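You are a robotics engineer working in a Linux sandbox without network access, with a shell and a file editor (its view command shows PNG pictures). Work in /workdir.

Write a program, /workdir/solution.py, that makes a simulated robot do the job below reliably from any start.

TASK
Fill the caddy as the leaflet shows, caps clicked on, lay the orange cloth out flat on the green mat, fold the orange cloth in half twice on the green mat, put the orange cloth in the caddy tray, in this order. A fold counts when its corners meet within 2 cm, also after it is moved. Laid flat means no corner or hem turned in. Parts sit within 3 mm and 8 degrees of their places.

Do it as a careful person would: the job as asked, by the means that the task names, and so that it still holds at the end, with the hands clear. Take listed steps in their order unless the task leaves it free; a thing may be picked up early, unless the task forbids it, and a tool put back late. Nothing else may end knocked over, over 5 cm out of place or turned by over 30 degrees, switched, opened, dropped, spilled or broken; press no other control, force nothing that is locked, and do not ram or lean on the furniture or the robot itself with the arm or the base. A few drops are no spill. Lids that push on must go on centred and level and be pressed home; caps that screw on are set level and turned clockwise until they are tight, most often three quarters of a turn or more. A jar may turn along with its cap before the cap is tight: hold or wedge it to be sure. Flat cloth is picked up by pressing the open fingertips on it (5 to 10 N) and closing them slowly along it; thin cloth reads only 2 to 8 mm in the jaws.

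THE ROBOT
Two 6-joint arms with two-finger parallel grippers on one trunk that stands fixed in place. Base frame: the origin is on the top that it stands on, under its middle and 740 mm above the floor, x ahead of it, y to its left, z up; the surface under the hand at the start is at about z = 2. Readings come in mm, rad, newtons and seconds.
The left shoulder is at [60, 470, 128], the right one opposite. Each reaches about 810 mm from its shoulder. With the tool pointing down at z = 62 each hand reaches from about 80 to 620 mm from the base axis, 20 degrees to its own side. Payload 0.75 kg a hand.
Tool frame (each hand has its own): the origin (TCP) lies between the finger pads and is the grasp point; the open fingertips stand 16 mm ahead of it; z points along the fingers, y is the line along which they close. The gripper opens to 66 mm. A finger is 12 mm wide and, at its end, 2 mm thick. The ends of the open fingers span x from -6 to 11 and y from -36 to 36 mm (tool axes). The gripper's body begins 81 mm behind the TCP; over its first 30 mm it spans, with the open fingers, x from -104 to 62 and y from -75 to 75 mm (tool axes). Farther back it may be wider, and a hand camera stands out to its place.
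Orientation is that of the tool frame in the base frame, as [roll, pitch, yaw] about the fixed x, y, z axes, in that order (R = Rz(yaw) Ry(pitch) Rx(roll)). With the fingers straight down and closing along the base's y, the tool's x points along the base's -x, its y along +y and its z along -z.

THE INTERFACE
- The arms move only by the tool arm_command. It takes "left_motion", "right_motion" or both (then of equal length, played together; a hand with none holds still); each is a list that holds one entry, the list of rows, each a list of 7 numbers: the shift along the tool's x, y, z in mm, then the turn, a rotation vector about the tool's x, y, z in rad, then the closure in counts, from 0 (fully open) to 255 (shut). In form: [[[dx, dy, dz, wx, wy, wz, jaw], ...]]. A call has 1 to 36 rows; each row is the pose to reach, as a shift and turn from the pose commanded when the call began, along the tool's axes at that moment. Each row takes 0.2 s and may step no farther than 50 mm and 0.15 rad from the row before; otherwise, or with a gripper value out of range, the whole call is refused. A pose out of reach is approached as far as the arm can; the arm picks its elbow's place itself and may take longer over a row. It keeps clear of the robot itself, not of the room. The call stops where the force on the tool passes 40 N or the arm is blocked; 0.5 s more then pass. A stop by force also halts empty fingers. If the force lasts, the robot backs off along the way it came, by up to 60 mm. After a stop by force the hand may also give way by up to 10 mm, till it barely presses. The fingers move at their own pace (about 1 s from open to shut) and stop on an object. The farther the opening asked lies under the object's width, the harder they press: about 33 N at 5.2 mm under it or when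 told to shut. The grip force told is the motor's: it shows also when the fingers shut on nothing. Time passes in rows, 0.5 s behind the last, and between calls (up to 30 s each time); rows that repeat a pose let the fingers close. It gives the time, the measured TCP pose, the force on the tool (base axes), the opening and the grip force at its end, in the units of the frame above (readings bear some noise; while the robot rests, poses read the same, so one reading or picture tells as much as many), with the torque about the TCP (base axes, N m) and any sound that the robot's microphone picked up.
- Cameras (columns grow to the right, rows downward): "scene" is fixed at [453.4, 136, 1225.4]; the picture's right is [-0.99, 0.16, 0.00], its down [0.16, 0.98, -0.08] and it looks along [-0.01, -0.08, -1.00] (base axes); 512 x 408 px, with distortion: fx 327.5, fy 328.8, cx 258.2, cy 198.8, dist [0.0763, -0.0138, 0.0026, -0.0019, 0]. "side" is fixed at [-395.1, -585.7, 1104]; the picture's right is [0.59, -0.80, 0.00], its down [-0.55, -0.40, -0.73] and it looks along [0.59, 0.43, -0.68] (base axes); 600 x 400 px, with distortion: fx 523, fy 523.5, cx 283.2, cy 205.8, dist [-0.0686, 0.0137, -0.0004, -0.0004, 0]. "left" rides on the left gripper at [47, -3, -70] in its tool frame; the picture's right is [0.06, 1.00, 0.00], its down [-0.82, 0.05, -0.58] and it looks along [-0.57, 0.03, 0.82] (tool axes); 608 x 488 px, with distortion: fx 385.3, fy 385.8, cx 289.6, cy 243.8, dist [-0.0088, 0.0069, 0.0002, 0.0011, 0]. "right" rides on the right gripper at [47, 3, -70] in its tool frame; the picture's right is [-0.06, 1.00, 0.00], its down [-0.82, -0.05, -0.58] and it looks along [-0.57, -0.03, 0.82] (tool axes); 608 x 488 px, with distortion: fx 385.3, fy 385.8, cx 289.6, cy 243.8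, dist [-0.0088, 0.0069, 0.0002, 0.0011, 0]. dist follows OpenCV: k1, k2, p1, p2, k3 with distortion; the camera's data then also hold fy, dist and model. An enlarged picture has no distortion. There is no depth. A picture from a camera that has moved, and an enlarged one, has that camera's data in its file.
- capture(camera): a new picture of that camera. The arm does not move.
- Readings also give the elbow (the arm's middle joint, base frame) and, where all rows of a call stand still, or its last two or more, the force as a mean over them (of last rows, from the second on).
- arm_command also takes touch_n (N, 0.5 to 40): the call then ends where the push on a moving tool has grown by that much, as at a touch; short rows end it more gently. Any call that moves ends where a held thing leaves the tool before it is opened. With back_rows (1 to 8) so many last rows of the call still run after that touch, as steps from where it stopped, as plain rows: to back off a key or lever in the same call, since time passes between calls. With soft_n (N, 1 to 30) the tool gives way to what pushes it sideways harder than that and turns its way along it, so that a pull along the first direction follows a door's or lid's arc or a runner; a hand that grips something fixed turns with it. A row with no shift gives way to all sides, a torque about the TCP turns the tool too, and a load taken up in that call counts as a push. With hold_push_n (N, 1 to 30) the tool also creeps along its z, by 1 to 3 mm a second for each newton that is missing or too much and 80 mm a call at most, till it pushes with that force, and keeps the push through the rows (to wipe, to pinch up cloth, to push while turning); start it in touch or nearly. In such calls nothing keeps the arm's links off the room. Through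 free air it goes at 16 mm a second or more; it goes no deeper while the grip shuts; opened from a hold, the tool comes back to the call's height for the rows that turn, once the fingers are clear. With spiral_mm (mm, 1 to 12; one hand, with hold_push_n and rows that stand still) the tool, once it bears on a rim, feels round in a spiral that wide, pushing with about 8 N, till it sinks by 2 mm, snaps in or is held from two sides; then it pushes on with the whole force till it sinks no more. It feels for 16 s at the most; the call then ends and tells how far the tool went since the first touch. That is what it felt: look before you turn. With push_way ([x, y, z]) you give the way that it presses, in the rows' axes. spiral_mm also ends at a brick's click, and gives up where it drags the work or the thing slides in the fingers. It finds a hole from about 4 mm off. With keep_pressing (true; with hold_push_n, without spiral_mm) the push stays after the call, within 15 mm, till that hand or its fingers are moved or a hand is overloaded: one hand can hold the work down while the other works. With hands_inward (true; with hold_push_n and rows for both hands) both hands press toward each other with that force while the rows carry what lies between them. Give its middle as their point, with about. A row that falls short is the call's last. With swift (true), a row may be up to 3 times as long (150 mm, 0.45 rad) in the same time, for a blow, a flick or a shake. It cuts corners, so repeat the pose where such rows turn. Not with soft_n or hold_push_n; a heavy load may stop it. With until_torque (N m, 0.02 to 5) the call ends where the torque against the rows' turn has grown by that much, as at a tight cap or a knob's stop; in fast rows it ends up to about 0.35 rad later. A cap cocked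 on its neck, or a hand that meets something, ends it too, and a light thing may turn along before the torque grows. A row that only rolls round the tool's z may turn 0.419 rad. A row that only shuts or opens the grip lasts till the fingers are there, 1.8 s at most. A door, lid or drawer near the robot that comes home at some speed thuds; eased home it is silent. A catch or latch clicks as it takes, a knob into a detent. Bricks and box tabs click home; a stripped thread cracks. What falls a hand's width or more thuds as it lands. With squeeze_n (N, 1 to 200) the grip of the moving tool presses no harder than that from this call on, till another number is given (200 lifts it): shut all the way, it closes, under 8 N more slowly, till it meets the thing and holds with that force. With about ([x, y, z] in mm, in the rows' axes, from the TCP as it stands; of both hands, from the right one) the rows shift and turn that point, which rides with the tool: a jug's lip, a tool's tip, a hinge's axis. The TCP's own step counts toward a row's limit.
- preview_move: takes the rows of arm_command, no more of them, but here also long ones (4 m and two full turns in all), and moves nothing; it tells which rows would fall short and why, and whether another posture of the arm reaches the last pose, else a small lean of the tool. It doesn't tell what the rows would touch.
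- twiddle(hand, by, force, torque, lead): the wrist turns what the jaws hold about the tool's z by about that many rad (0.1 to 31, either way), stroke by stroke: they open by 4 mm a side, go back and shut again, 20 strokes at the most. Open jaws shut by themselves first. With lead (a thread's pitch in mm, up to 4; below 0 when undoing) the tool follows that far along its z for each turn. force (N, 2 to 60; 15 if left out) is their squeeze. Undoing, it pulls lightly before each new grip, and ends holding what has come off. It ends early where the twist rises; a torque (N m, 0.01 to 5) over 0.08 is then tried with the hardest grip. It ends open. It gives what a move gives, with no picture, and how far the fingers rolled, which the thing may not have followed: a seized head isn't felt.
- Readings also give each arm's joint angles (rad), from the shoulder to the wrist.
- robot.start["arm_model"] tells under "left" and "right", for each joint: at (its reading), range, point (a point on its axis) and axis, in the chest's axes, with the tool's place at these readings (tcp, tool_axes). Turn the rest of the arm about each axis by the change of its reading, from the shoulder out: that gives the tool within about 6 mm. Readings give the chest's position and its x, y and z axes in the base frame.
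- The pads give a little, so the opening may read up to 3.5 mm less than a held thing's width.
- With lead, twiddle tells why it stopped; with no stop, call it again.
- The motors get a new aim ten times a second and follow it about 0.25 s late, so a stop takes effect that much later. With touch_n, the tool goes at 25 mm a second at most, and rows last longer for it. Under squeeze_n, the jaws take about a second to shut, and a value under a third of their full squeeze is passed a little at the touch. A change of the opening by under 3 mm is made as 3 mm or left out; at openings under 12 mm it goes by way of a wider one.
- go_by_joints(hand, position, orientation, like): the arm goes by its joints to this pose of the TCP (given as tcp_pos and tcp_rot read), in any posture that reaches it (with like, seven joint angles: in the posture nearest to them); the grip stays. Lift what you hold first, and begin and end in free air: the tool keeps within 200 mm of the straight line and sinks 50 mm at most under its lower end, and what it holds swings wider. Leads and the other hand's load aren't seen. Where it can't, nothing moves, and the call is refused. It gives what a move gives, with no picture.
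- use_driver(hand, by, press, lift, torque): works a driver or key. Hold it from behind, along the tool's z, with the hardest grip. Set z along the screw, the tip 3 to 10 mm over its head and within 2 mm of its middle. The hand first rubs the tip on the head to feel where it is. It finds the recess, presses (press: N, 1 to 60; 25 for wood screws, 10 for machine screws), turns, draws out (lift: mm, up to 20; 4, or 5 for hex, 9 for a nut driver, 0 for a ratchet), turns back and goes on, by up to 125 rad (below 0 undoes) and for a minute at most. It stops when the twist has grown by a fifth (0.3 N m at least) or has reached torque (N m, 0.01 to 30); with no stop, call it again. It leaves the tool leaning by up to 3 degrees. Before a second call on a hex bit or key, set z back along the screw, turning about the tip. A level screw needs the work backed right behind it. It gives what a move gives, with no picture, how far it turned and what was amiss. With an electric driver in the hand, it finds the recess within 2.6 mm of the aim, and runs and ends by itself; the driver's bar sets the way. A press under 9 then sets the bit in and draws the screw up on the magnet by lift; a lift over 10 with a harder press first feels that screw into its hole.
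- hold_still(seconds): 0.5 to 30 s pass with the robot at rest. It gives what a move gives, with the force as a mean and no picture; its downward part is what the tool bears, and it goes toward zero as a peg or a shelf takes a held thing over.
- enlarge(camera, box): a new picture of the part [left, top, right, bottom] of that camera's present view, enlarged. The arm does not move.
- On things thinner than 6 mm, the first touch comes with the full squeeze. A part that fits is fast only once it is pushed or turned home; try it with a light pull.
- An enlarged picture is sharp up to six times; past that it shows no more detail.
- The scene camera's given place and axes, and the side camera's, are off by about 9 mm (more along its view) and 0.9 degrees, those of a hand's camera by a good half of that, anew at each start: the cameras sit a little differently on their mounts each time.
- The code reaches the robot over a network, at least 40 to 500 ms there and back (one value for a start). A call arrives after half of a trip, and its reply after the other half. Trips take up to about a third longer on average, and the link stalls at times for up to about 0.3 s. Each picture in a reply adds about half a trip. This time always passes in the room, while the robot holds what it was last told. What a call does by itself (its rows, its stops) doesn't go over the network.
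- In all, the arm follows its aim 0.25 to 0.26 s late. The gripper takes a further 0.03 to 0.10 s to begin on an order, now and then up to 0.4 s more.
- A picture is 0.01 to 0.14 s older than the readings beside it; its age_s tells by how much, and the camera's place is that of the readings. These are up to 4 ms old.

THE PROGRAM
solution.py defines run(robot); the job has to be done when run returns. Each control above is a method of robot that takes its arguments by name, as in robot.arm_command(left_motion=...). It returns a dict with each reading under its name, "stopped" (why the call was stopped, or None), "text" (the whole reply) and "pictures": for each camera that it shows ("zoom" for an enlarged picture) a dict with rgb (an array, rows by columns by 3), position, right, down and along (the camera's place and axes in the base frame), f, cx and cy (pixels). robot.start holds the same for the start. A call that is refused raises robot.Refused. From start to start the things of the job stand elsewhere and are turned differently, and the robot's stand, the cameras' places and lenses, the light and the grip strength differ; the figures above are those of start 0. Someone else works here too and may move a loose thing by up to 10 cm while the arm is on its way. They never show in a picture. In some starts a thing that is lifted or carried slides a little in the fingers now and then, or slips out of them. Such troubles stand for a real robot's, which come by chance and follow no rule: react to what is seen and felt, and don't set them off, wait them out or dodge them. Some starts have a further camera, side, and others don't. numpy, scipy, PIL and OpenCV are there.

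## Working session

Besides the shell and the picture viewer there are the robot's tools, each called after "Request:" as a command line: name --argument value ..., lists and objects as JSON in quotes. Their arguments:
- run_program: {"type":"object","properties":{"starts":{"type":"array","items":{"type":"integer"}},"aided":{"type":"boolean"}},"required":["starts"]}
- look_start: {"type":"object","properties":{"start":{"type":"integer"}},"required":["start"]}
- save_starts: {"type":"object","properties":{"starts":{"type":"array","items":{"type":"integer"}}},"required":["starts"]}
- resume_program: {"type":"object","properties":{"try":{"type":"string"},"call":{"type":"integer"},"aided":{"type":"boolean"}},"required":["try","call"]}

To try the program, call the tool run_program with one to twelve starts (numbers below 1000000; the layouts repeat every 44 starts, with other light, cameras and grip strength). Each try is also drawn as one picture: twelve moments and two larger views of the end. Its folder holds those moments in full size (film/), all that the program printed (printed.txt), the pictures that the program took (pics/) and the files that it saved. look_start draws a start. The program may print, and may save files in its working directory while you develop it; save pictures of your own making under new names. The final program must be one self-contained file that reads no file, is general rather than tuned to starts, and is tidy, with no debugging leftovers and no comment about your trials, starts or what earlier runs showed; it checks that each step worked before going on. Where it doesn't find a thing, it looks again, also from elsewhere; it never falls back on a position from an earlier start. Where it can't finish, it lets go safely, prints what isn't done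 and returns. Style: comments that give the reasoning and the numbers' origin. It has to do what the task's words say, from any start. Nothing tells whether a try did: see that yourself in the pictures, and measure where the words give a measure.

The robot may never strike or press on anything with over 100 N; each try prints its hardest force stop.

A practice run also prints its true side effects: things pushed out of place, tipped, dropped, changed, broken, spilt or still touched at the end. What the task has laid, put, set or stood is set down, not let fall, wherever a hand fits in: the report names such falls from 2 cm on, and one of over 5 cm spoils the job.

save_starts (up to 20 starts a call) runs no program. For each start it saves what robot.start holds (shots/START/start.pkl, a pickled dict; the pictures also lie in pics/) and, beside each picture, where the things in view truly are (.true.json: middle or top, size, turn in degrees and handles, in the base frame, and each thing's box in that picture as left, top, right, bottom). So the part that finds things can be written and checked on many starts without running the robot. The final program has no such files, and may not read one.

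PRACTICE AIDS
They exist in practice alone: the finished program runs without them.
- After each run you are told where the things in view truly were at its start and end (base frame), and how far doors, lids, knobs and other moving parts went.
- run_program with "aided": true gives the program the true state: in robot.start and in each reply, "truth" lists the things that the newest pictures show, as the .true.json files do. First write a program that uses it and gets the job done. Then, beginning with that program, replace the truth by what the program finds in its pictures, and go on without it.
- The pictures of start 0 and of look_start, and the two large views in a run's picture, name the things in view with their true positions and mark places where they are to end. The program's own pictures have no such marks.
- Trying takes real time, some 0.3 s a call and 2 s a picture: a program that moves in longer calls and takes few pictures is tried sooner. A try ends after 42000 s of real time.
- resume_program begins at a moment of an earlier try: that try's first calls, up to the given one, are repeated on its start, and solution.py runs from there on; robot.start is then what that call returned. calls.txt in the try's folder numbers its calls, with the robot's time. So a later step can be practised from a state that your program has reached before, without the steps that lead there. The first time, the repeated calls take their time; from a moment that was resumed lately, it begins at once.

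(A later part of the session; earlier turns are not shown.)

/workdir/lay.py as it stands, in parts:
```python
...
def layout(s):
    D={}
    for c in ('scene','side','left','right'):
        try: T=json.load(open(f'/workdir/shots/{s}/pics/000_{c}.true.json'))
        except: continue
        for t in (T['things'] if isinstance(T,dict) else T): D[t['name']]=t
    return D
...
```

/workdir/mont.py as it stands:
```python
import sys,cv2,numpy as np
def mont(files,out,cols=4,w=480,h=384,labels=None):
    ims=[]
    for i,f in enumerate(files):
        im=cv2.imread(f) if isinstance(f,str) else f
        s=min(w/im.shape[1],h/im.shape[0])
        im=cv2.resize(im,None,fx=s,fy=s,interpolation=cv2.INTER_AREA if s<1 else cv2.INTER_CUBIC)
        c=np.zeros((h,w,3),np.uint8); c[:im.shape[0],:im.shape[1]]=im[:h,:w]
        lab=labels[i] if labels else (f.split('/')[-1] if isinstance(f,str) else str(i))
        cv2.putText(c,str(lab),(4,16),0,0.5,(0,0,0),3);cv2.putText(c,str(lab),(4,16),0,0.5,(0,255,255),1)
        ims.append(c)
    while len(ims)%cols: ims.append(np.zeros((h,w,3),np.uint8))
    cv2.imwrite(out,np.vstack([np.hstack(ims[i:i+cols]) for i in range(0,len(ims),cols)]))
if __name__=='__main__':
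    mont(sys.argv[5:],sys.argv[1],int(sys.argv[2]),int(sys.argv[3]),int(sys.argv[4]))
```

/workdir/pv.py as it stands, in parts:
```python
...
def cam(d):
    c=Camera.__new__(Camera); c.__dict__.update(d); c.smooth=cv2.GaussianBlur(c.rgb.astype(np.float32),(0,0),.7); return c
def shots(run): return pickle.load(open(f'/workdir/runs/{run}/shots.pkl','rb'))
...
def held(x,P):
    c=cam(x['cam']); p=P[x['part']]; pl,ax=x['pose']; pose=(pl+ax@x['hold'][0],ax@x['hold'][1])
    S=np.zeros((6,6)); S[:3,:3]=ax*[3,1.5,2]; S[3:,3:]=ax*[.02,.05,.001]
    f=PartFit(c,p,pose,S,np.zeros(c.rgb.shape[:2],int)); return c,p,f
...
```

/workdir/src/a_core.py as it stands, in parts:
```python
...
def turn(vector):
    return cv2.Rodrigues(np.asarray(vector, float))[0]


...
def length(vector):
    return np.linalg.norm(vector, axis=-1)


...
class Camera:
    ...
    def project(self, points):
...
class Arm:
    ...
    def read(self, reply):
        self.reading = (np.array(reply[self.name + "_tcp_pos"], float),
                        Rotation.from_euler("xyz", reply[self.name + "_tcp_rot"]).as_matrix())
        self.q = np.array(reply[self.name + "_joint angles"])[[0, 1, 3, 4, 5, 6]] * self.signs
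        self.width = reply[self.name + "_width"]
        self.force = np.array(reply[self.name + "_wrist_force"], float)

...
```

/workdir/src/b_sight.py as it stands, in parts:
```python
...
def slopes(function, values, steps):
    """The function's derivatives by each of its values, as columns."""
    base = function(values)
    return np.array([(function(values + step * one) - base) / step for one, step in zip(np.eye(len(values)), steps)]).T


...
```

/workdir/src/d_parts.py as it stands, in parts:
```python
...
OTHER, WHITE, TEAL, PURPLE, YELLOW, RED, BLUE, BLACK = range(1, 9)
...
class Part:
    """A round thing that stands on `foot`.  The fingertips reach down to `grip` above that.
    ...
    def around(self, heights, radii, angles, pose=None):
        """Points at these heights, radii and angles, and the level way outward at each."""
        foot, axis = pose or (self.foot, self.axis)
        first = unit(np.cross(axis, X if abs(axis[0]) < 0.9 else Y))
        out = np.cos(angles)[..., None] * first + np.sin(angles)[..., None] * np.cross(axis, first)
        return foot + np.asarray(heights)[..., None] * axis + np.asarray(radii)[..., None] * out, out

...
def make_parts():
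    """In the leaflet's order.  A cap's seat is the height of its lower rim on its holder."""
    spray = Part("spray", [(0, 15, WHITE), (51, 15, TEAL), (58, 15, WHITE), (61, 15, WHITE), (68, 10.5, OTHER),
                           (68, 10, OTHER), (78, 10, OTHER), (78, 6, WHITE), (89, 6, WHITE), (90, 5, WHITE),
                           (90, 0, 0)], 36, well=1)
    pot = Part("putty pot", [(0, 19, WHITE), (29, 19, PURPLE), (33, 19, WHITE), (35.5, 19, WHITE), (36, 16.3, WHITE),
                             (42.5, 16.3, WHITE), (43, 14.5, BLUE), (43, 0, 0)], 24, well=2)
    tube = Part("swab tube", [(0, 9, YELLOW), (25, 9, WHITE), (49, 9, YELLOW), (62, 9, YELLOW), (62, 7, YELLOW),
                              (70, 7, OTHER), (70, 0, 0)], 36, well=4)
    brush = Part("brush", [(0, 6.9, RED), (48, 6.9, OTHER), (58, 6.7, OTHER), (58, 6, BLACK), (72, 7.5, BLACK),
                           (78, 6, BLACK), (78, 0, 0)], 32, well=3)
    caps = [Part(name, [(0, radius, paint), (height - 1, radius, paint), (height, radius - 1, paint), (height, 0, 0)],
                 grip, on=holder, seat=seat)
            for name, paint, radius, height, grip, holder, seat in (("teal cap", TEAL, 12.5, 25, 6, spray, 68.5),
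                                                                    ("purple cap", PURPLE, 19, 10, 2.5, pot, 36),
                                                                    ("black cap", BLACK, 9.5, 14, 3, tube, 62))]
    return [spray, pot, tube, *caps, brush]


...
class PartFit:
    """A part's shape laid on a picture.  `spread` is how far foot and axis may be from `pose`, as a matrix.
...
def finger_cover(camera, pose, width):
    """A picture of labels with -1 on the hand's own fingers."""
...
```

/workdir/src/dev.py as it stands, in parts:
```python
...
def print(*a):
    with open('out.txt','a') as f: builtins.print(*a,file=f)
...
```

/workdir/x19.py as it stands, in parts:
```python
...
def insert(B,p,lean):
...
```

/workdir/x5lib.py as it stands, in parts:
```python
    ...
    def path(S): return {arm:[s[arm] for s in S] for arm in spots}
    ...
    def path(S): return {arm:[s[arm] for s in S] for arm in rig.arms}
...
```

View /workdir/v/m.png

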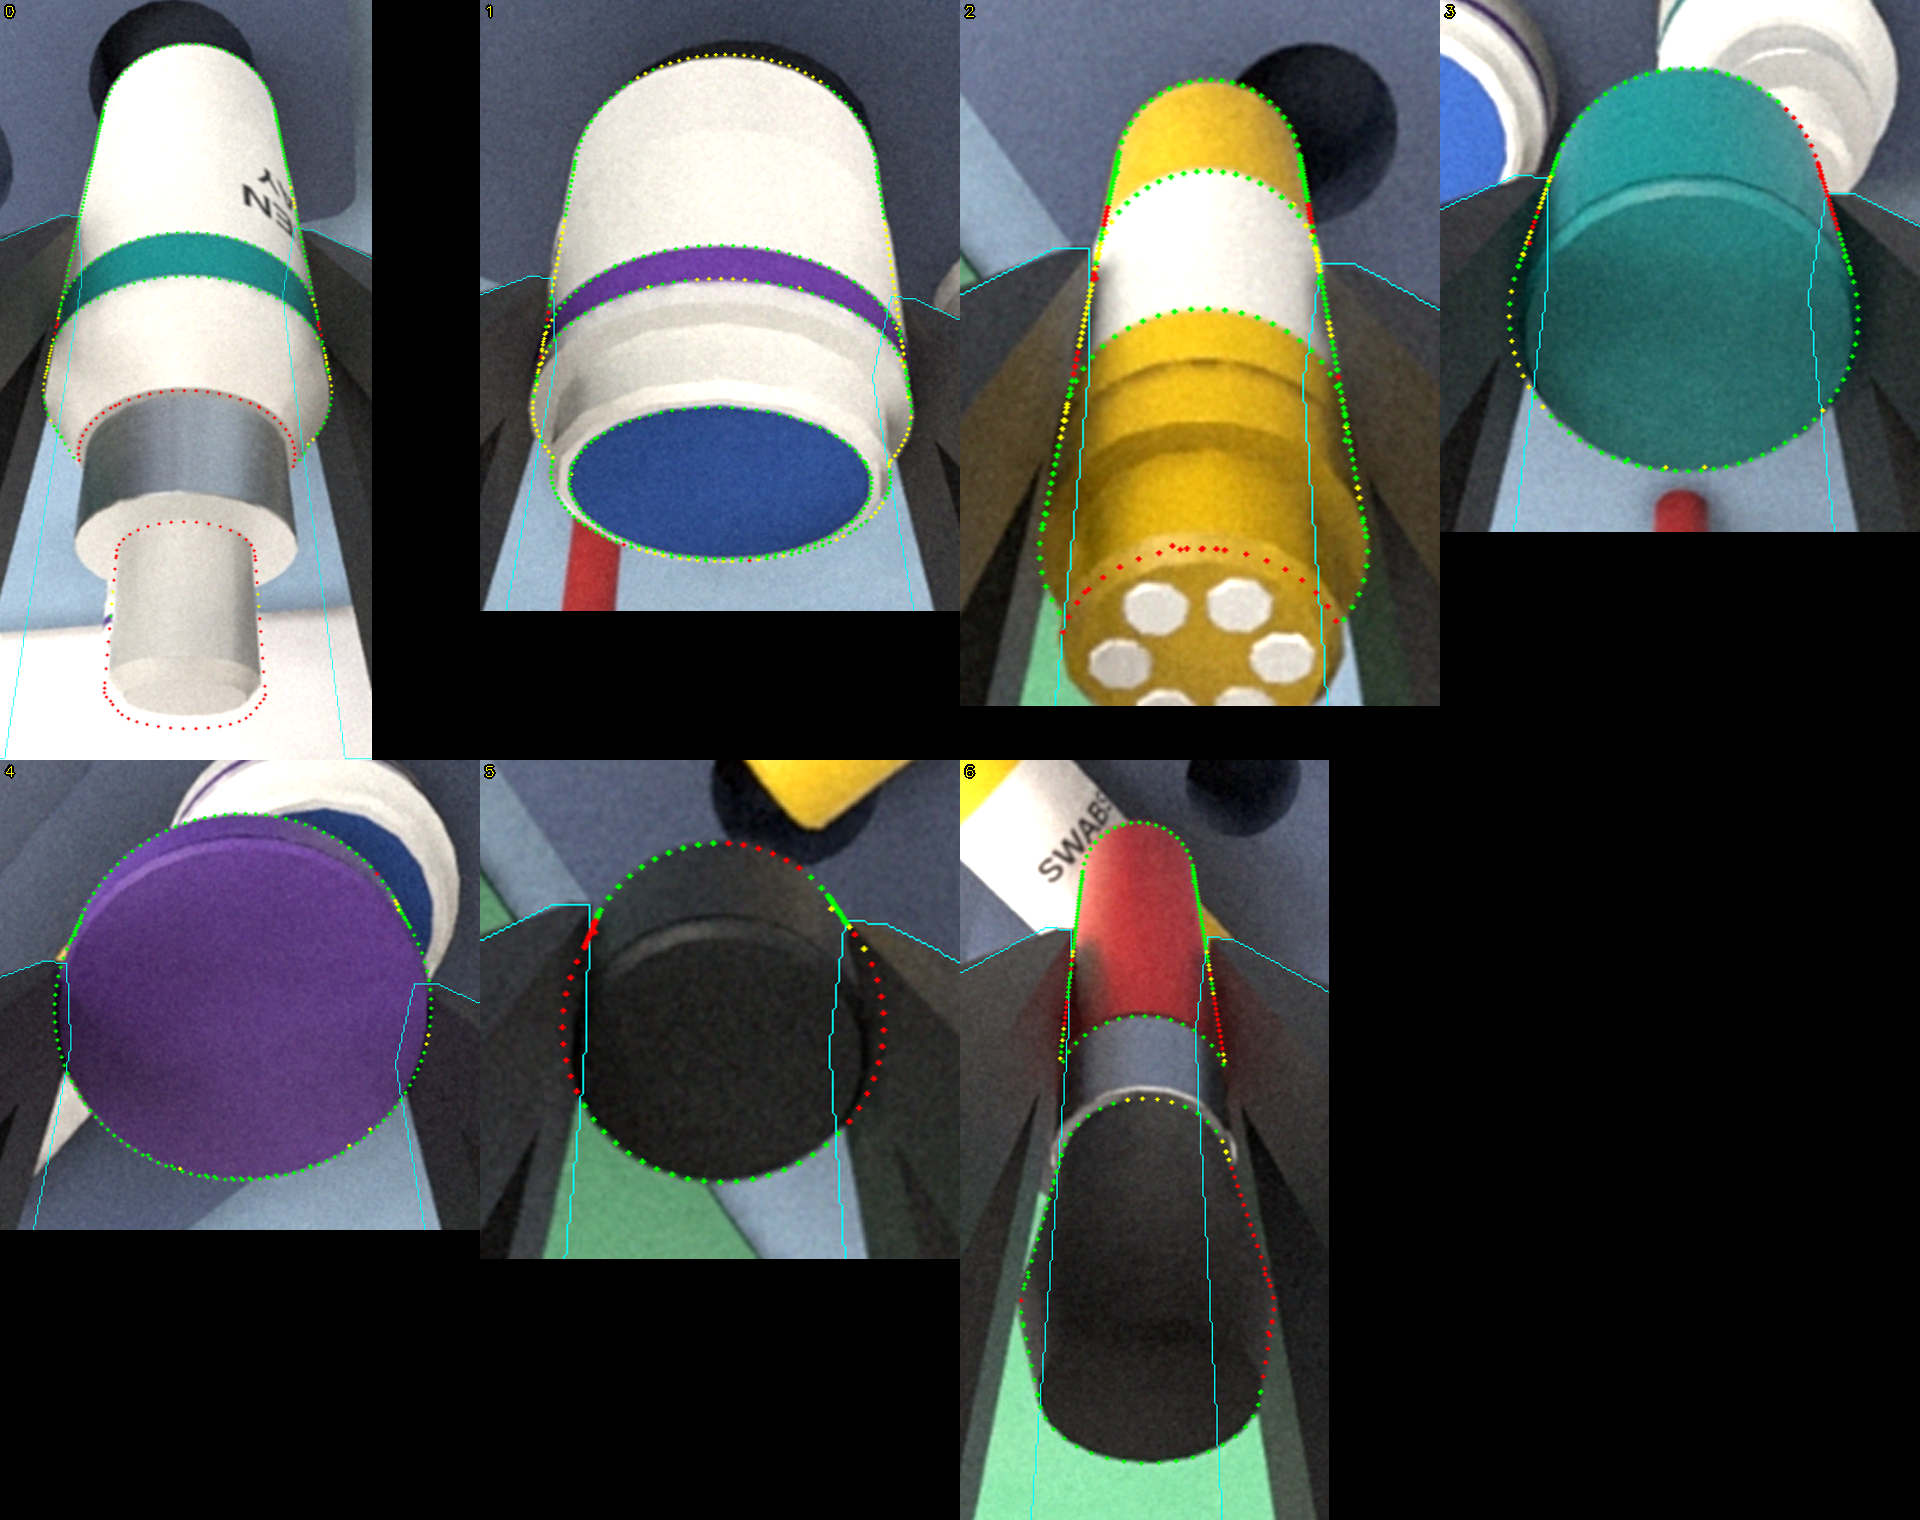

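```bash
cd /workdir && cat x19.py && cat src/dev.py && cat off.py mk.sh last.sh dry2.py
```

```text
NAMES=dict(zip(['spray','putty pot','swab tube','teal cap','purple cap','black cap','brush'],['screen spray','putty pot','yellow swab tube','teal spray cap','purple pot cap','black tube cap','red dust brush']))
SHOTS=[]
def tpart(p):
    t=DEV['rig'].robot.truth[NAMES[p.name]]; return tw(t['centre'])-Z*p.height/2,t.get('tilt')
def shot(B,tag,part=None,sight=False):
    rig=B.rig; c=rig.look(B.arm) if sight else rig.picture(B.arm)
    SHOTS.append(dict(tag=tag,part=part and part.name,cam=dict(c.__dict__),pose=B.arm.pose,width=B.arm.width,mat=rig.mat.place,caddy=rig.caddy.place,truth={p.name:tpart(p) for p in B.parts},guess={p.name:p.foot for p in B.parts},hold=B.hold and B.hold[:2]))
    if part: f,t=tpart(part); print('  TRUE',tag,part.name,f.round(1),'tilt',t,'in tool',((f-B.arm.pose[0])@B.arm.pose[1]).round(1))
    return c
def travel(B,pose,jaw=None):
    rig,arm=B.rig,B.arm; Q=np.linspace(arm.q,rig.rows_for(arm,[pose])[0],9); load=None
    if B.hold: load=B.hold[0]+B.hold[2].skin()@turn(np.cross(Z,B.hold[1])).T
    g=B.gap([arm.truly(q) for q in Q],66,[B.hold[2]] if B.hold else [],load)
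    if g<6: print('  TRAVEL gap',g); rig.swing({arm:rig.home(arm)})
    rig.swing({arm:pose},jaws=None if jaw is None else {arm:jaw})
def pick(B,p):
    rig,arm=B.rig,B.arm
    for k in range(3):
        p.foot=at_height(tpart(p)[0],round(tpart(p)[0][2]/2)*2); w=B.best_way(p,p.foot,np.r_[np.arange(0,.8,.05),np.arange(.8,1.07,.025)],[p]); print('PICK',p.name,p.foot,'lean %.2f head %.2f gap %.1f'%(w.lean,w.heading,w.gap))
        travel(B,w.poses[0],jaw_for(2*p.radius+16)); rig.move({arm:w.poses[1:4]}); shot(B,'pre',p)
        if length(tpart(p)[0]-p.foot)<4: break
        print('  MOVED'); rig.move({arm:[w.poses[0]]})
    rig.move({arm:w.poses[4:]},speed=100); rig.settle([arm],1.2,2); rig.stay({arm:SHUT},rows=1)
    place,axes=arm.pose; f=(p.foot-place)@axes; B.hold=(f*[1,0,1],Z@axes,p); print('  HOLD',f,arm.width)
    rig.move({arm:w.poses[5::-1][::2]+w.poses[:1]},speed=120); p.foot=None
    return w
def held_pose(B,foot,heading,lean):
    axes=tool_axes(heading,lean); axes=turn(np.cross(axes@B.hold[1],Z))@axes
    return foot-axes@B.hold[0],axes
def up(pose,z): return pose[0]+z*Z,pose[1]
def let_go(B,p,w):
    rig,arm=B.rig,B.arm; rig.stay({arm:jaw_for(2*p.radius+10)},rows=1); B.hold=None
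    d=arm.pose[0]-w.poses[-1][0]; rig.move({arm:[(w.poses[3][0]+d*[1,1,0],w.poses[3][1])]},speed=100,free=False); shot(B,'after',p)
def stage(B,p,lean):
    rig,arm=B.rig,B.arm; best=None
    for own in [(60,160),(100,160),(20,160),(100,100),(20,100),(170,300),(170,380)]:
        f=rig.mat.world([*own,2. if own[1]<210 else 0]); w=B.best_way(p,f,[lean],[p],lambda h:held_pose(B,f,h,lean)); w2=B.best_way(p,f,[0,.1,.2],[p])
        if w and w2 and min(w.gap,w2.gap)>6: break
    print('STAGE',own,w.heading,w.gap,w2.lean); travel(B,w.poses[0]); shot(B,'held',p)
    rig.move({arm:w.poses[1:6]+[up(w.poses[6],6)]},speed=120); rig.move({arm:[up(w.poses[6],-2)]},speed=40,free=False); p.foot=f; let_go(B,p,w); rig.move({arm:w.poses[2::-1]}); rig.fix_aim(arm)
def insert(B,p,lean):
    rig,arm=B.rig,B.arm
    if p.well: f=at_height(rig.caddy.well(p.well),4); depth=20
    else: f=p.on.foot+p.seat*Z; depth=min(p.on.height-p.seat,10)
    w=B.best_way(p,f,[lean],[p,p.on],lambda h:held_pose(B,f,h,lean)); w.poses=[up(w.poses[6],z) for z in np.linspace(CRUISE-f[2]+(15 if p.on else 0),0,7)]
    print('INSERT',p.name,f,'head %.2f gap %.1f'%(w.heading,w.gap)); travel(B,w.poses[0]); shot(B,'high',p,True)
    if p.well: f=at_height(rig.caddy.well(p.well),4)
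    end=held_pose(B,f,w.heading,lean)
    rig.move({arm:[up(end,(20 if p.well else p.on.height-p.seat)+12)]},speed=120); shot(B,'low',p)
    rig.move({arm:[up(end,depth+3)]},speed=50); rig.settle([arm],1.0,2); print('  OFF',arm.pose[0]-end[0])
    r=rig.stay({arm:SHUT},rows=3,hold_push_n=10 if p.well else 20,spiral_mm=4,push_way=(arm.aim[1].T@-Z).tolist()); print('  SPIRAL',arm.pose[0]-end[0],r['stopped'],r.get('sound'))
    shot(B,'in',p); p.foot=f; w.poses=[up(end,z) for z in np.linspace(100,0,7)]; let_go(B,p,w)
    if p.on:
        rig.fix_aim(arm); ax=tool_axes(w.heading); top=f+p.height*Z
        rig.move({arm:[tip_pose(top+25*Z,ax)]},jaws={arm:SHUT}); rig.move({arm:[tip_pose(top+9*Z,ax)]},speed=50); rig.settle([arm],1.2,2)
        for F in (15,30):
            r=rig.stay({arm:SHUT},rows=8,hold_push_n=F); print('  PRESS',F,arm.pose[0]+arm.pose[1]@TIP-top,r['stopped'],r.get('sound'))
        rig.move({arm:[tip_pose(top+45*Z,ax)]},speed=100,free=False); shot(B,'pressed',p); w.poses[0]=tip_pose(at_height(top,CRUISE+25),ax)
    else: rig.caddy.empty.discard(p.well)
    rig.move({arm:[(at_height(w.poses[0][0],max(w.poses[0][0][2],CRUISE+16)),w.poses[0][1])]}); rig.fix_aim(arm)
def job(rig):
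    r=rig.robot; r.quiet=True; rig.survey(); r.quiet=False; B=Bench(rig); B.hold=None; arm=B.arm
    try:
        for own in ([200,440,20],[220,170,20]):
            t=rig.mat.world(own); rig.swing({arm:next(v for v in (rig.view_of(arm,t,0,l,0,430,.25) for l in np.arange(0,.9,.1)) if arm.reaches(v,.6))}); shot(B,'over',None,True)
        for p in B.parts: p.foot=at_height(tpart(p)[0],0)
        for p in B.parts:
            try:
                w=pick(B,p)
                if w.lean>.42: stage(B,p,w.lean); w=pick(B,p)
                insert(B,p,w.lean)
            except Setback as e:
                print('SETBACK',e); shot(B,'setback',p); rig.stay({arm:0}); B.hold=None; rig.go_home([arm])
        rig.swing({arm:rig.view_of(arm,rig.caddy.well(2),0,.5,0,300,.3)}); shot(B,'end',None,True)
    finally: pickle.dump(SHOTS,open('shots.pkl','wb')); save_state()
def run(robot): dev_run(robot,job)


# ---- dev only ----
import builtins, pickle, time, traceback
np.set_printoptions(suppress=True,linewidth=200,precision=1)
def print(*a):
    with open('out.txt','a') as f: builtins.print(*a,file=f)
class Spy:
    def __init__(s,robot):
        s._r=robot; s.start=robot.start; s.Refused=robot.Refused; s.log=[]; s.t0=time.time(); s.last=robot.start; s.truth={}; s.npic=0; s.quiet=False
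        s.note(robot.start); s.my=s.truth['green mat']['top'][1] if 'green mat' in s.truth else None
    def note(s,r):
        T=r.get('truth') or []
        for t in (T['things'] if isinstance(T,dict) else T): s.truth[t['name']]=t
    def __getattr__(s,k):
        f=getattr(s._r,k)
        def g(**kw):
            r=f(**kw); s.note(r)
            d={a:v for a,v in r.items() if a!='pictures'}; d.update(call=k,kw=kw,wall=time.time()-s.t0); s.log.append(d)
            if 'time_s' in r: s.last=r
            if k=='go_by_joints': print(f"  #{len(s.log)} t={r['time_s']} gbj {kw['hand']}",np.array(r[kw['hand']+'_tcp_pos'])-kw['position'],r['stopped'])
            if k=='arm_command' and not s.quiet:
                o={a:v for a,v in kw.items() if 'motion' not in a}
                for h in ('left','right'):
                    if h+'_motion' in kw:
                        arm=getattr(DEV['rig'],h); arm.read(r); p=arm.pose[0]; m=kw[h+'_motion'][0]
                        print(f"  #{len(s.log)} t={r['time_s']} w={time.time()-s.t0:.0f} {h[0]} n={len(m)} jaw={m[-1][6]} p={p} err={(p-arm.target[0]) if arm.target else ''} F={r[h+'_wrist_force']} wd={r[h+'_width']} {o or ''}")
                x=r['stopped']
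                if x: print('     TEXT',x[:160])
                if 'heard' in r: print('     SOUND',r['heard'])
            return r
        return g
DEV={}
def tw(p):
    """true base frame -> my frame"""
    rig=DEV['rig']; return rig.mat.world(np.array(p,float)-[374,rig.robot.my,0])
def tcloth(tag=''):
    c=DEV['rig'].robot.truth['orange cloth']; C=tw(c['own_corners'])
    if tag: print('  CLOTH',tag,C.round().astype(int).tolist(),c['lies_open'],c['top_z'])
    return C
def film(name,P,half=260):
    rig=DEV['rig']; r=rig.robot
    if name not in rig.fixed_cameras: return
    c=Camera(r.start['pictures'][name]); u=c.project(np.array(P,float)); k=half*c.focus[0]/c.depth(P); H,W=c.rgb.shape[:2]
    r.enlarge(camera=name,box=[int(v) for v in (max(0,u[0]-k*W/H),max(0,u[1]-k),min(W,u[0]+k*W/H),min(H,u[1]+k))])
_lf=Rig.learn_from
def _learn_from(self,arm,camera):
    n=len(arm.sightings); c=_lf(self,arm,camera)
    if len(arm.sightings)>n:
        s=arm.sightings[-1][1]; d=s.change[:3]+np.cross(s.change[3:6],arm.pose[0]-s.camera.position)
        print(f'  #{len(self.robot.log)} sight {arm.name} n={s.count} share={s.share:.2f} tip moved {d} rot {length(s.change[3:6])*57.3:.2f}')
    else: print(f'  #{len(self.robot.log)} no sighting {arm.name}')
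    return c
Rig.learn_from=_learn_from
def dev_run(robot,job):
    spy=Spy(robot); rig=DEV['rig']=Rig(spy)
    try: job(rig)
    except Exception: print(traceback.format_exc())
    finally: pickle.dump(spy.log,open('log.pkl','wb'))
def save_outline(o,tag,marks=()):
    """plan picture of an outline + its cameras, for offline work"""
    C=tcloth(); n=len(DEV['rig'].robot.log)+DEV.get('base',0); save_state()
    pickle.dump(dict(cams=[{k:v for k,v in c.__dict__.items() if k!="smooth"} for c in o.cameras],around=o.origin+330,C=C,mat=DEV['rig'].mat.place,tag=tag,marks=marks),open(f'o{n:03d}.pkl','wb'))
def save_state():
    rig=DEV['rig']; keep=lambda o,drop:{k:v for k,v in o.__dict__.items() if k not in drop}
    pickle.dump(dict(arms=[dict(keep(a,('sightings','lens')),sightings=[(q,dict(equations=s.equations,places=s.places,pose=(s.camera.position,s.camera.axes))) for q,s in a.sightings]) for a in rig.arms],
        mat=rig.mat.place,caddy=rig.caddy.place,empty=rig.caddy.empty,my=rig.robot.my,truth=rig.robot.truth),open(f's{len(rig.robot.log)+DEV.get("base",0):03d}.pkl','wb'))
def resume_run(robot,job,run,call):
    import types
    st=pickle.load(open(f'/workdir/runs/{run}/s{call:03d}.pkl','rb')); start=pickle.load(open(f'/workdir/shots/{int(run.split("start")[1])%44}/start.pkl','rb'))
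    spy=Spy(robot); spy.start=start; spy.truth=st['truth']; spy.my=st['my']; rig=DEV['rig']=Rig(spy); DEV['base']=call
    rig.caddy=Caddy(st['caddy']); rig.caddy.empty=st['empty']; rig.mat=Mat(st['mat'],rig.caddy); rig.mat.loose=.5; rig.surveyed=True
    for a,d in zip(rig.arms,st['arms']):
        a.__dict__.update(d); a.sightings=[(q,types.SimpleNamespace(equations=s['equations'],places=s['places'],camera=a.lens.placed(*s['pose']))) for q,s in d['sightings']]
    try: job(rig)
    except Exception: print(traceback.format_exc())
    finally: pickle.dump(spy.log,open('log.pkl','wb'))
# offline helpers
import pickle,glob,sys,time,json,os
exec(''.join(open(f).read() for f in sorted(glob.glob('/workdir/src/[a-z]_*.py'))))
np.set_printoptions(suppress=True,linewidth=200,precision=1)
def pic(f):
    d=json.load(open(f[:-4]+'.json')); d['rgb']=cv2.imread(f)[...,::-1].copy(); return d
class Fake:
    def __init__(s,run):
        st=int(run.split('start')[1]); s.start=pickle.load(open(f'/workdir/shots/{st%44}/start.pkl','rb')); s.log=pickle.load(open(run+'/log.pkl','rb'))
        s.files=[f for f in sorted(glob.glob(run+'/pics/*.png')) if not os.path.basename(f).startswith('000_')]
        T=json.load(open(f'/workdir/shots/{st%44}/pics/000_scene.true.json')); T=T['things'] if isinstance(T,dict) else T
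        s.my=[t for t in T if t['name']=='green mat'][0]['top'][1]
    def shots(s):
        last=s.start; k=0
        for n,l in enumerate(s.log):
            if l['call'] in('capture','enlarge'):
                yield n+1,l['kw']['camera'],l['call'],s.files[k],last,l; k+=1
            else: last=l
def overlay(seen):
    im=seen.camera.rgb[...,::-1].copy(); E,shown,found,px=seen.debug
    for u,s,f in zip(seen.camera.project(E[:,:3]),shown,found):
        if s: cv2.circle(im,tuple((u*8).astype(int).tolist()),8,(0,255,255) if f else (0,0,255),-1,cv2.LINE_AA,3)
    return im
def replay(run,upto=33,verbose=False):
    F=Fake(run); rig=Rig(F); pics={'left':[],'right':[]}; o=[]
    for n,cam,call,f,last,l in F.shots():
        if cam not in pics or call!='capture' or n>upto: continue
        arm=getattr(rig,cam); arm.read(last); c=Camera(pic(f)); arm.read_camera(c); c=c.placed(*arm.eye(arm.pose)); pics[cam].append(c.rgb)
        if not rig.mat:
            rig.caddy=find_caddy(c); seen=Sighting(c,[rig.caddy],0.1,25); rig.mat=find_mat(seen.camera, rig.caddy); rig.mat.loose=8.
        if cam=='right': rig.mat.loose=.5
        if len(pics[cam])==7: arm.tips=find_tips(arm,pics[cam])
        k=len(arm.sightings); rig.learn_from(arm,c)
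        if len(arm.sightings)>k:
            s=arm.sightings[-1][1]; d=s.change[:3]+np.cross(s.change[3:6],arm.pose[0]-s.camera.position); o.append(f'{length(d):.1f}/{s.share:.2f}'.replace('/0.','/.').replace('/1.00',''))
        else: o.append('X')
    rig.surveyed=True
    if verbose: print(run[5:],' '.join(o),'\n    mat',(rig.mat.place-[374,F.my,0])*[1,1,57.3],'rel',rig.mat.own(at_height(rig.caddy.place,0))[:2],((rig.caddy.place[2]-rig.mat.place[2])*57.3).round(2))
    return F,rig
#!/bin/bash
# usage: mk.sh xN.py  -> solution.py (dev build)
cat src/[a-z]_*.py src/dev.py "$@" > solution.py && python3 -c "import ast;ast.parse(open('solution.py').read())"
#!/bin/bash
d=$(ls -d runs/* | tail -1); echo $d; grep -E "${1:-CLOTH|TEXT|Error|Setback|SOUND}" $d/out.txt | cut -c1-200; ls $d/pics/*.png | xargs -n1 basename | tr '\n' ' '
"""kinematic dry run from a saved start with perfect arms: python3 dry2.py START"""
import sys,os,types,builtins,pickle
sys.path.insert(0,'/workdir'); from lay import layout
src=open('/workdir/solution.py').read(); G={}; exec(src,G); globals().update(G); G['print']=builtins.print if len(sys.argv)<3 else (lambda *a:builtins.print(*a) if any(k in str(a[0]) for k in('Trace','SETB','WARN','TRAVEL','STAGE')) else None); print=G['print']
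os.makedirs('/tmp/dry',exist_ok=True); os.chdir('/tmp/dry')
def play(self,plans,jaws=None,free=True,**o):
    for arm,plan in plans.items():
        Q=np.array([arm.q]+list(plan)); st=np.abs(np.diff(Q,axis=0)).max(); arm.q=Q[-1]
        if Q[1:,2].min()<.5 or np.abs(Q[1:,4]).min()<.2 or st>.3: print('WARN',arm.name,(arm.pose[0]).round(),'elbow %.2f pitch %.2f step %.2f'%(Q[1:,2].min(),np.abs(Q[1:,4]).min(),st))
    return dict(stopped=None,text='')
Rig.play=play; Rig.send=lambda s,*a,**k:dict(stopped=None,text=''); Rig.fix_aim=lambda s,a:None; Rig.settle=lambda *a,**k:None
Rig.picture=lambda s,a:a.lens; Rig.look=Rig.picture
for s in sys.argv[1].split(','):
    D=layout(int(s)); my=D['green mat']['top'][1]; st=pickle.load(open(f'/workdir/shots/{s}/start.pkl','rb')); st['truth']=list(D.values())
    def survey(rig): rig.caddy=Caddy((337,my+320,0)); rig.mat=Mat((374,my,0),rig.caddy); rig.go_home(rig.arms)
    Rig.survey=survey; builtins.print('start',s); G['run'](types.SimpleNamespace(start=st,Refused=KeyError))
```

```bash
cd /workdir && cat > pr2.py <<'E'
# refine profiles: joint fit over held + pre shots
from pv import *
import scipy.sparse as sp
P={p.name:p for p in make_parts()}
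ALL=[x for s in (0,4,16,21,24,29) for x in shots(f'031_start{s}')]
def assign(p,marks):
    pr=p.profile; out=[]
    for z,r,a in marks:
        best=None
        for k in range(len(pr)-1):
            d=pr[k+1,:2]-pr[k,:2]; t=np.clip(((z-pr[k,0])*d[0]+(r-pr[k,1])*d[1])/(d@d+1e-9),0,1); e=length(pr[k,:2]+t*d-[z,r])
            if best is None or e<best[0]-1e-6: best=(e,k,t)
        out.append(best[1:])
    return np.array(out)
for name in sys.argv[1:]:
  p=P[name]
  for it in range(3):
    obs=[]
    for x in ALL:
        if x['part']!=name: continue
        if x['tag'] in('low','high','held') and x['width']>5: c,_,f=held(x,P)
        elif x['tag']=='pre':
            c=cam(x['cam']); f=PartFit(c,p,(x['truth'][name][0],Z),np.diag([2,2,1,.005,.005,.005]),finger_cover(c,x['pose'],x['width']))
        else: continue
        if f.count<15: continue
        m,px,nm,fo=f.debug; obs.append((c,f.pose,m[fo],px[fo],nm[fo],assign(p,m[fo]),x['truth'][name][0]))
    n=len(p.profile)
    def res(v,o,k):
        c,pose,m,px,nm,kt,tr=o; pr=p.profile[:,:2]+v[:2*n].reshape(n,2); i=kt[:,0].astype(int); zr=pr[i]*(1-kt[:,1:])+pr[i+1]*kt[:,1:]; ch=v[2*n:]
        ps=(pose[0]+ch[:3],turn(ch[3:]/100)@pose[1]); return ((c.project(p.around(zr[:,0],zr[:,1],m[:,2],ps)[0])-px)*nm).sum(1)
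    A=np.zeros((2*n+6*len(obs),)*2); b=np.zeros(len(A))
    for k,o in enumerate(obs):
        v=np.zeros(2*n+6); r=res(v,o,k); J=slopes(lambda v:res(v,o,k),v,np.full(len(v),1e-3)); w=1/(1+(r/1.5)**2)/4; idx=np.r_[:2*n,2*n+6*k+np.arange(6)]
        A[np.ix_(idx,idx)]+=(J.T*w)@J; b[idx]-=(J.T*w)@r
        i=2*n+6*k+np.arange(3); A[i,i]+=1/.8**2; b[i]+=(o[6]-o[1][0])/.8**2; A[i+3,i+3]+=1/2.**2
    A[np.arange(2*n),np.arange(2*n)]+=1/1.**2; A[0,0]+=1e4
    v=np.linalg.solve(A,b); sd=np.sqrt(np.diag(np.linalg.inv(A)))[:2*n].reshape(n,2); p.profile[:,:2]+=v[:2*n].reshape(n,2)*(sd<.5)
    p.profile[:,0]=np.maximum.accumulate(p.profile[:,0])
  print(name,len(obs),[f"{z:.1f}{'?' if s[0]>.5 else ''},{r:.2f}{'?' if s[1]>.5 else ''}" for (z,r,_),s in zip(p.profile,sd)])
E
python3 pr2.py spray 'putty pot' 'swab tube' brush 'teal cap' 'purple cap' 'black cap'; python3 -c "
from lay import layout
D=layout(0)
for k,t in D.items(): print(k,t.get('size'),t.get('centre',t.get('top')))"
```

```text
spray 18 ['0.0,15.25', '50.3,15.46', '56.8,15.27', '61.3,15.18', '67.7,10.21', '67.9,10.16', '77.5,10.08', '77.7,6.03', '88.5,6.04', '89.6,4.94', '90.0?,0.00?']
putty pot 20 ['0.0,19.27', '28.3,19.40', '32.2,19.32', '34.5,19.31', '36.4,15.69', '40.8,16.57', '41.9,14.56', '43.0?,0.00?']
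swab tube 18 ['0.0,8.81', '25.5,9.30', '49.6,9.15', '62.1,8.94', '62.4,8.19', '70.4,6.12', '70.4?,0.00?']
brush 15 ['0.0,6.82', '48.6,6.86', '58.1,6.06', '58.1,5.71', '72.0,7.44', '78.0,5.94', '78.0?,0.00?']
teal cap 16 ['0.0,12.26', '24.7,12.29', '25.4,11.92', '25.4?,0.00?']
purple cap 21 ['0.0,18.98', '9.3,19.11', '9.4,19.07', '10.0?,0.00?']
black cap 21 ['0.0,9.24', '13.4,9.61', '13.7,9.41', '14.0?,0.00?']
screen spray [30.0, 30.0, 90.0] [521.0, 206.0, 45.0]
putty pot [38.0, 38.0, 43.0] [591.0, 72.0, 22.0]
red dust brush [15.0, 15.0, 78.0] [535.0, 291.0, 39.0]
yellow swab tube [18.0, 18.0, 70.0] [617.0, 315.0, 35.0]
teal spray cap [25.0, 25.0, 25.0] [651.0, 364.0, 13.0]
purple pot cap [38.0, 38.0, 10.0] [592.0, 159.0, 5.0]
black tube cap [19.0, 19.0, 14.0] [646.0, 234.0, 7.0]
orange cloth None [360.0, -372.0, 21.0]
green mat [416.0, 346.0] [374.0, -40.0, 2.0]
caddy tray [192.0, 192.0] [306.0, 280.0, 4.0]
test charger [270.0, 64.0, 38.0] [345.0, 795.0, 19.0]
yellow mended phone [66.0, 9.0, 138.0] [467.0, 755.0, 77.0]
green mended phone [66.0, 9.0, 138.0] [467.0, 675.0, 77.0]
blue mended phone [66.0, 9.0, 138.0] [467.0, 835.0, 77.0]
charging lead plug [13.0, 8.0, 38.0] [324.0, 602.0, 4.0]
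```

```bash
cd /workdir && python3 - <<'E'
s=open('src/d_parts.py').read()
a=s.index('    spray = Part("spray"'); b=s.index('    return [spray, pot')
s=s[:a]+'''    spray = Part("spray", [(0, 15.2, WHITE), (50.3, 15.4, TEAL), (56.8, 15.3, WHITE), (61.3, 15.2, WHITE),
                           (67.8, 10.2, OTHER), (77.6, 10.1, OTHER), (77.6, 5.5, OTHER), (90, 5.5, OTHER),
                           (90, 0, 0)], 36, well=1)
    pot = Part("putty pot", [(0, 19.25, WHITE), (28.3, 19.35, PURPLE), (32.2, 19.3, WHITE), (35, 19.25, WHITE),
                             (35.5, 16.3, WHITE), (41.5, 16.3, WHITE), (42, 14.55, BLUE), (42, 0, 0)], 24, well=2)
    tube = Part("swab tube", [(0, 8.9, YELLOW), (25.5, 9.2, WHITE), (49.6, 9.15, YELLOW), (62, 8.95, YELLOW),
                              (62, 7.2, YELLOW), (70, 7.2, YELLOW), (70, 6.5, OTHER), (70, 0, 0)], 36, well=4)
    brush = Part("brush", [(0, 6.85, RED), (48.5, 6.85, OTHER), (58, 6.7, OTHER), (58, 5.8, BLACK), (72, 7.45, BLACK),
                           (78, 6, BLACK), (78, 0, 0)], 32, well=3)
    caps = [Part(name, [(0, radius, paint), (height - 0.6, radius, paint), (height, radius - 0.6, paint), (height, 0, 0)],
                 grip, on=holder, seat=seat)
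            for name, paint, radius, height, grip, holder, seat in (("teal cap", TEAL, 12.3, 25, 6, spray, 68.5),
                                                                    ("purple cap", PURPLE, 19, 9.8, 2.5, pot, 36),
                                                                    ("black cap", BLACK, 9.45, 14, 3, tube, 62))]
'''+s[b:]
open('src/d_parts.py','w').write(s)
E
python3 pv.py
python3 - <<'E'
import sys; sys.path.insert(0,'/workdir')
from pv import *
ims=[]
for s in (0,21,29):
    ims+=[x['cam']['rgb'][...,::-1] for x in shots(f'031_start{s}') if x['tag']=='over']
mont(ims,'/workdir/v/m.png',3,608,488)
E
```

```text
spray 12 mean [ -0.2   0.1  -1.    0.    0.1 292.7  90. ] sd [ 0.8  0.2  0.6  0.2  0.2 13.   3.8] min share 84.0
putty pot 12 mean [ -0.3   0.2  -1.2  -0.2   0.  368.6  88.4] sd [ 0.6  0.1  0.9  0.2  0.1 27.6  5. ] min share 75.0
swab tube 12 mean [  0.1   0.2   0.2   0.2  -0.1 190.8  64.6] sd [0.5 0.4 1.2 0.5 0.4 8.5 3.2] min share 60.0
teal cap 9 mean [ 0.5  0.  -1.2  2.6 -0.6 98.8 66.7] sd [ 0.9  0.1  1.4  2.9  0.7 16.1 11.1] min share 48.0
purple cap 13 mean [  0.5   0.1  -0.9   0.9   0.  165.1  90.9] sd [ 0.8  0.1  0.4  0.7  0.2 13.8  6.6] min share 74.0
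black cap 13 mean [ 0.5  0.1 -0.8  2.1 -0.  59.7 58.4] sd [0.6 0.1 2.1 5.8 0.4 8.5 7. ] min share 49.0
brush 10 mean [  0.3  -0.1  -0.7   0.4   0.2 168.2  75.7] sd [ 0.6  0.2  0.3  0.2  0.3 20.6  8.4] min share 61.0
```

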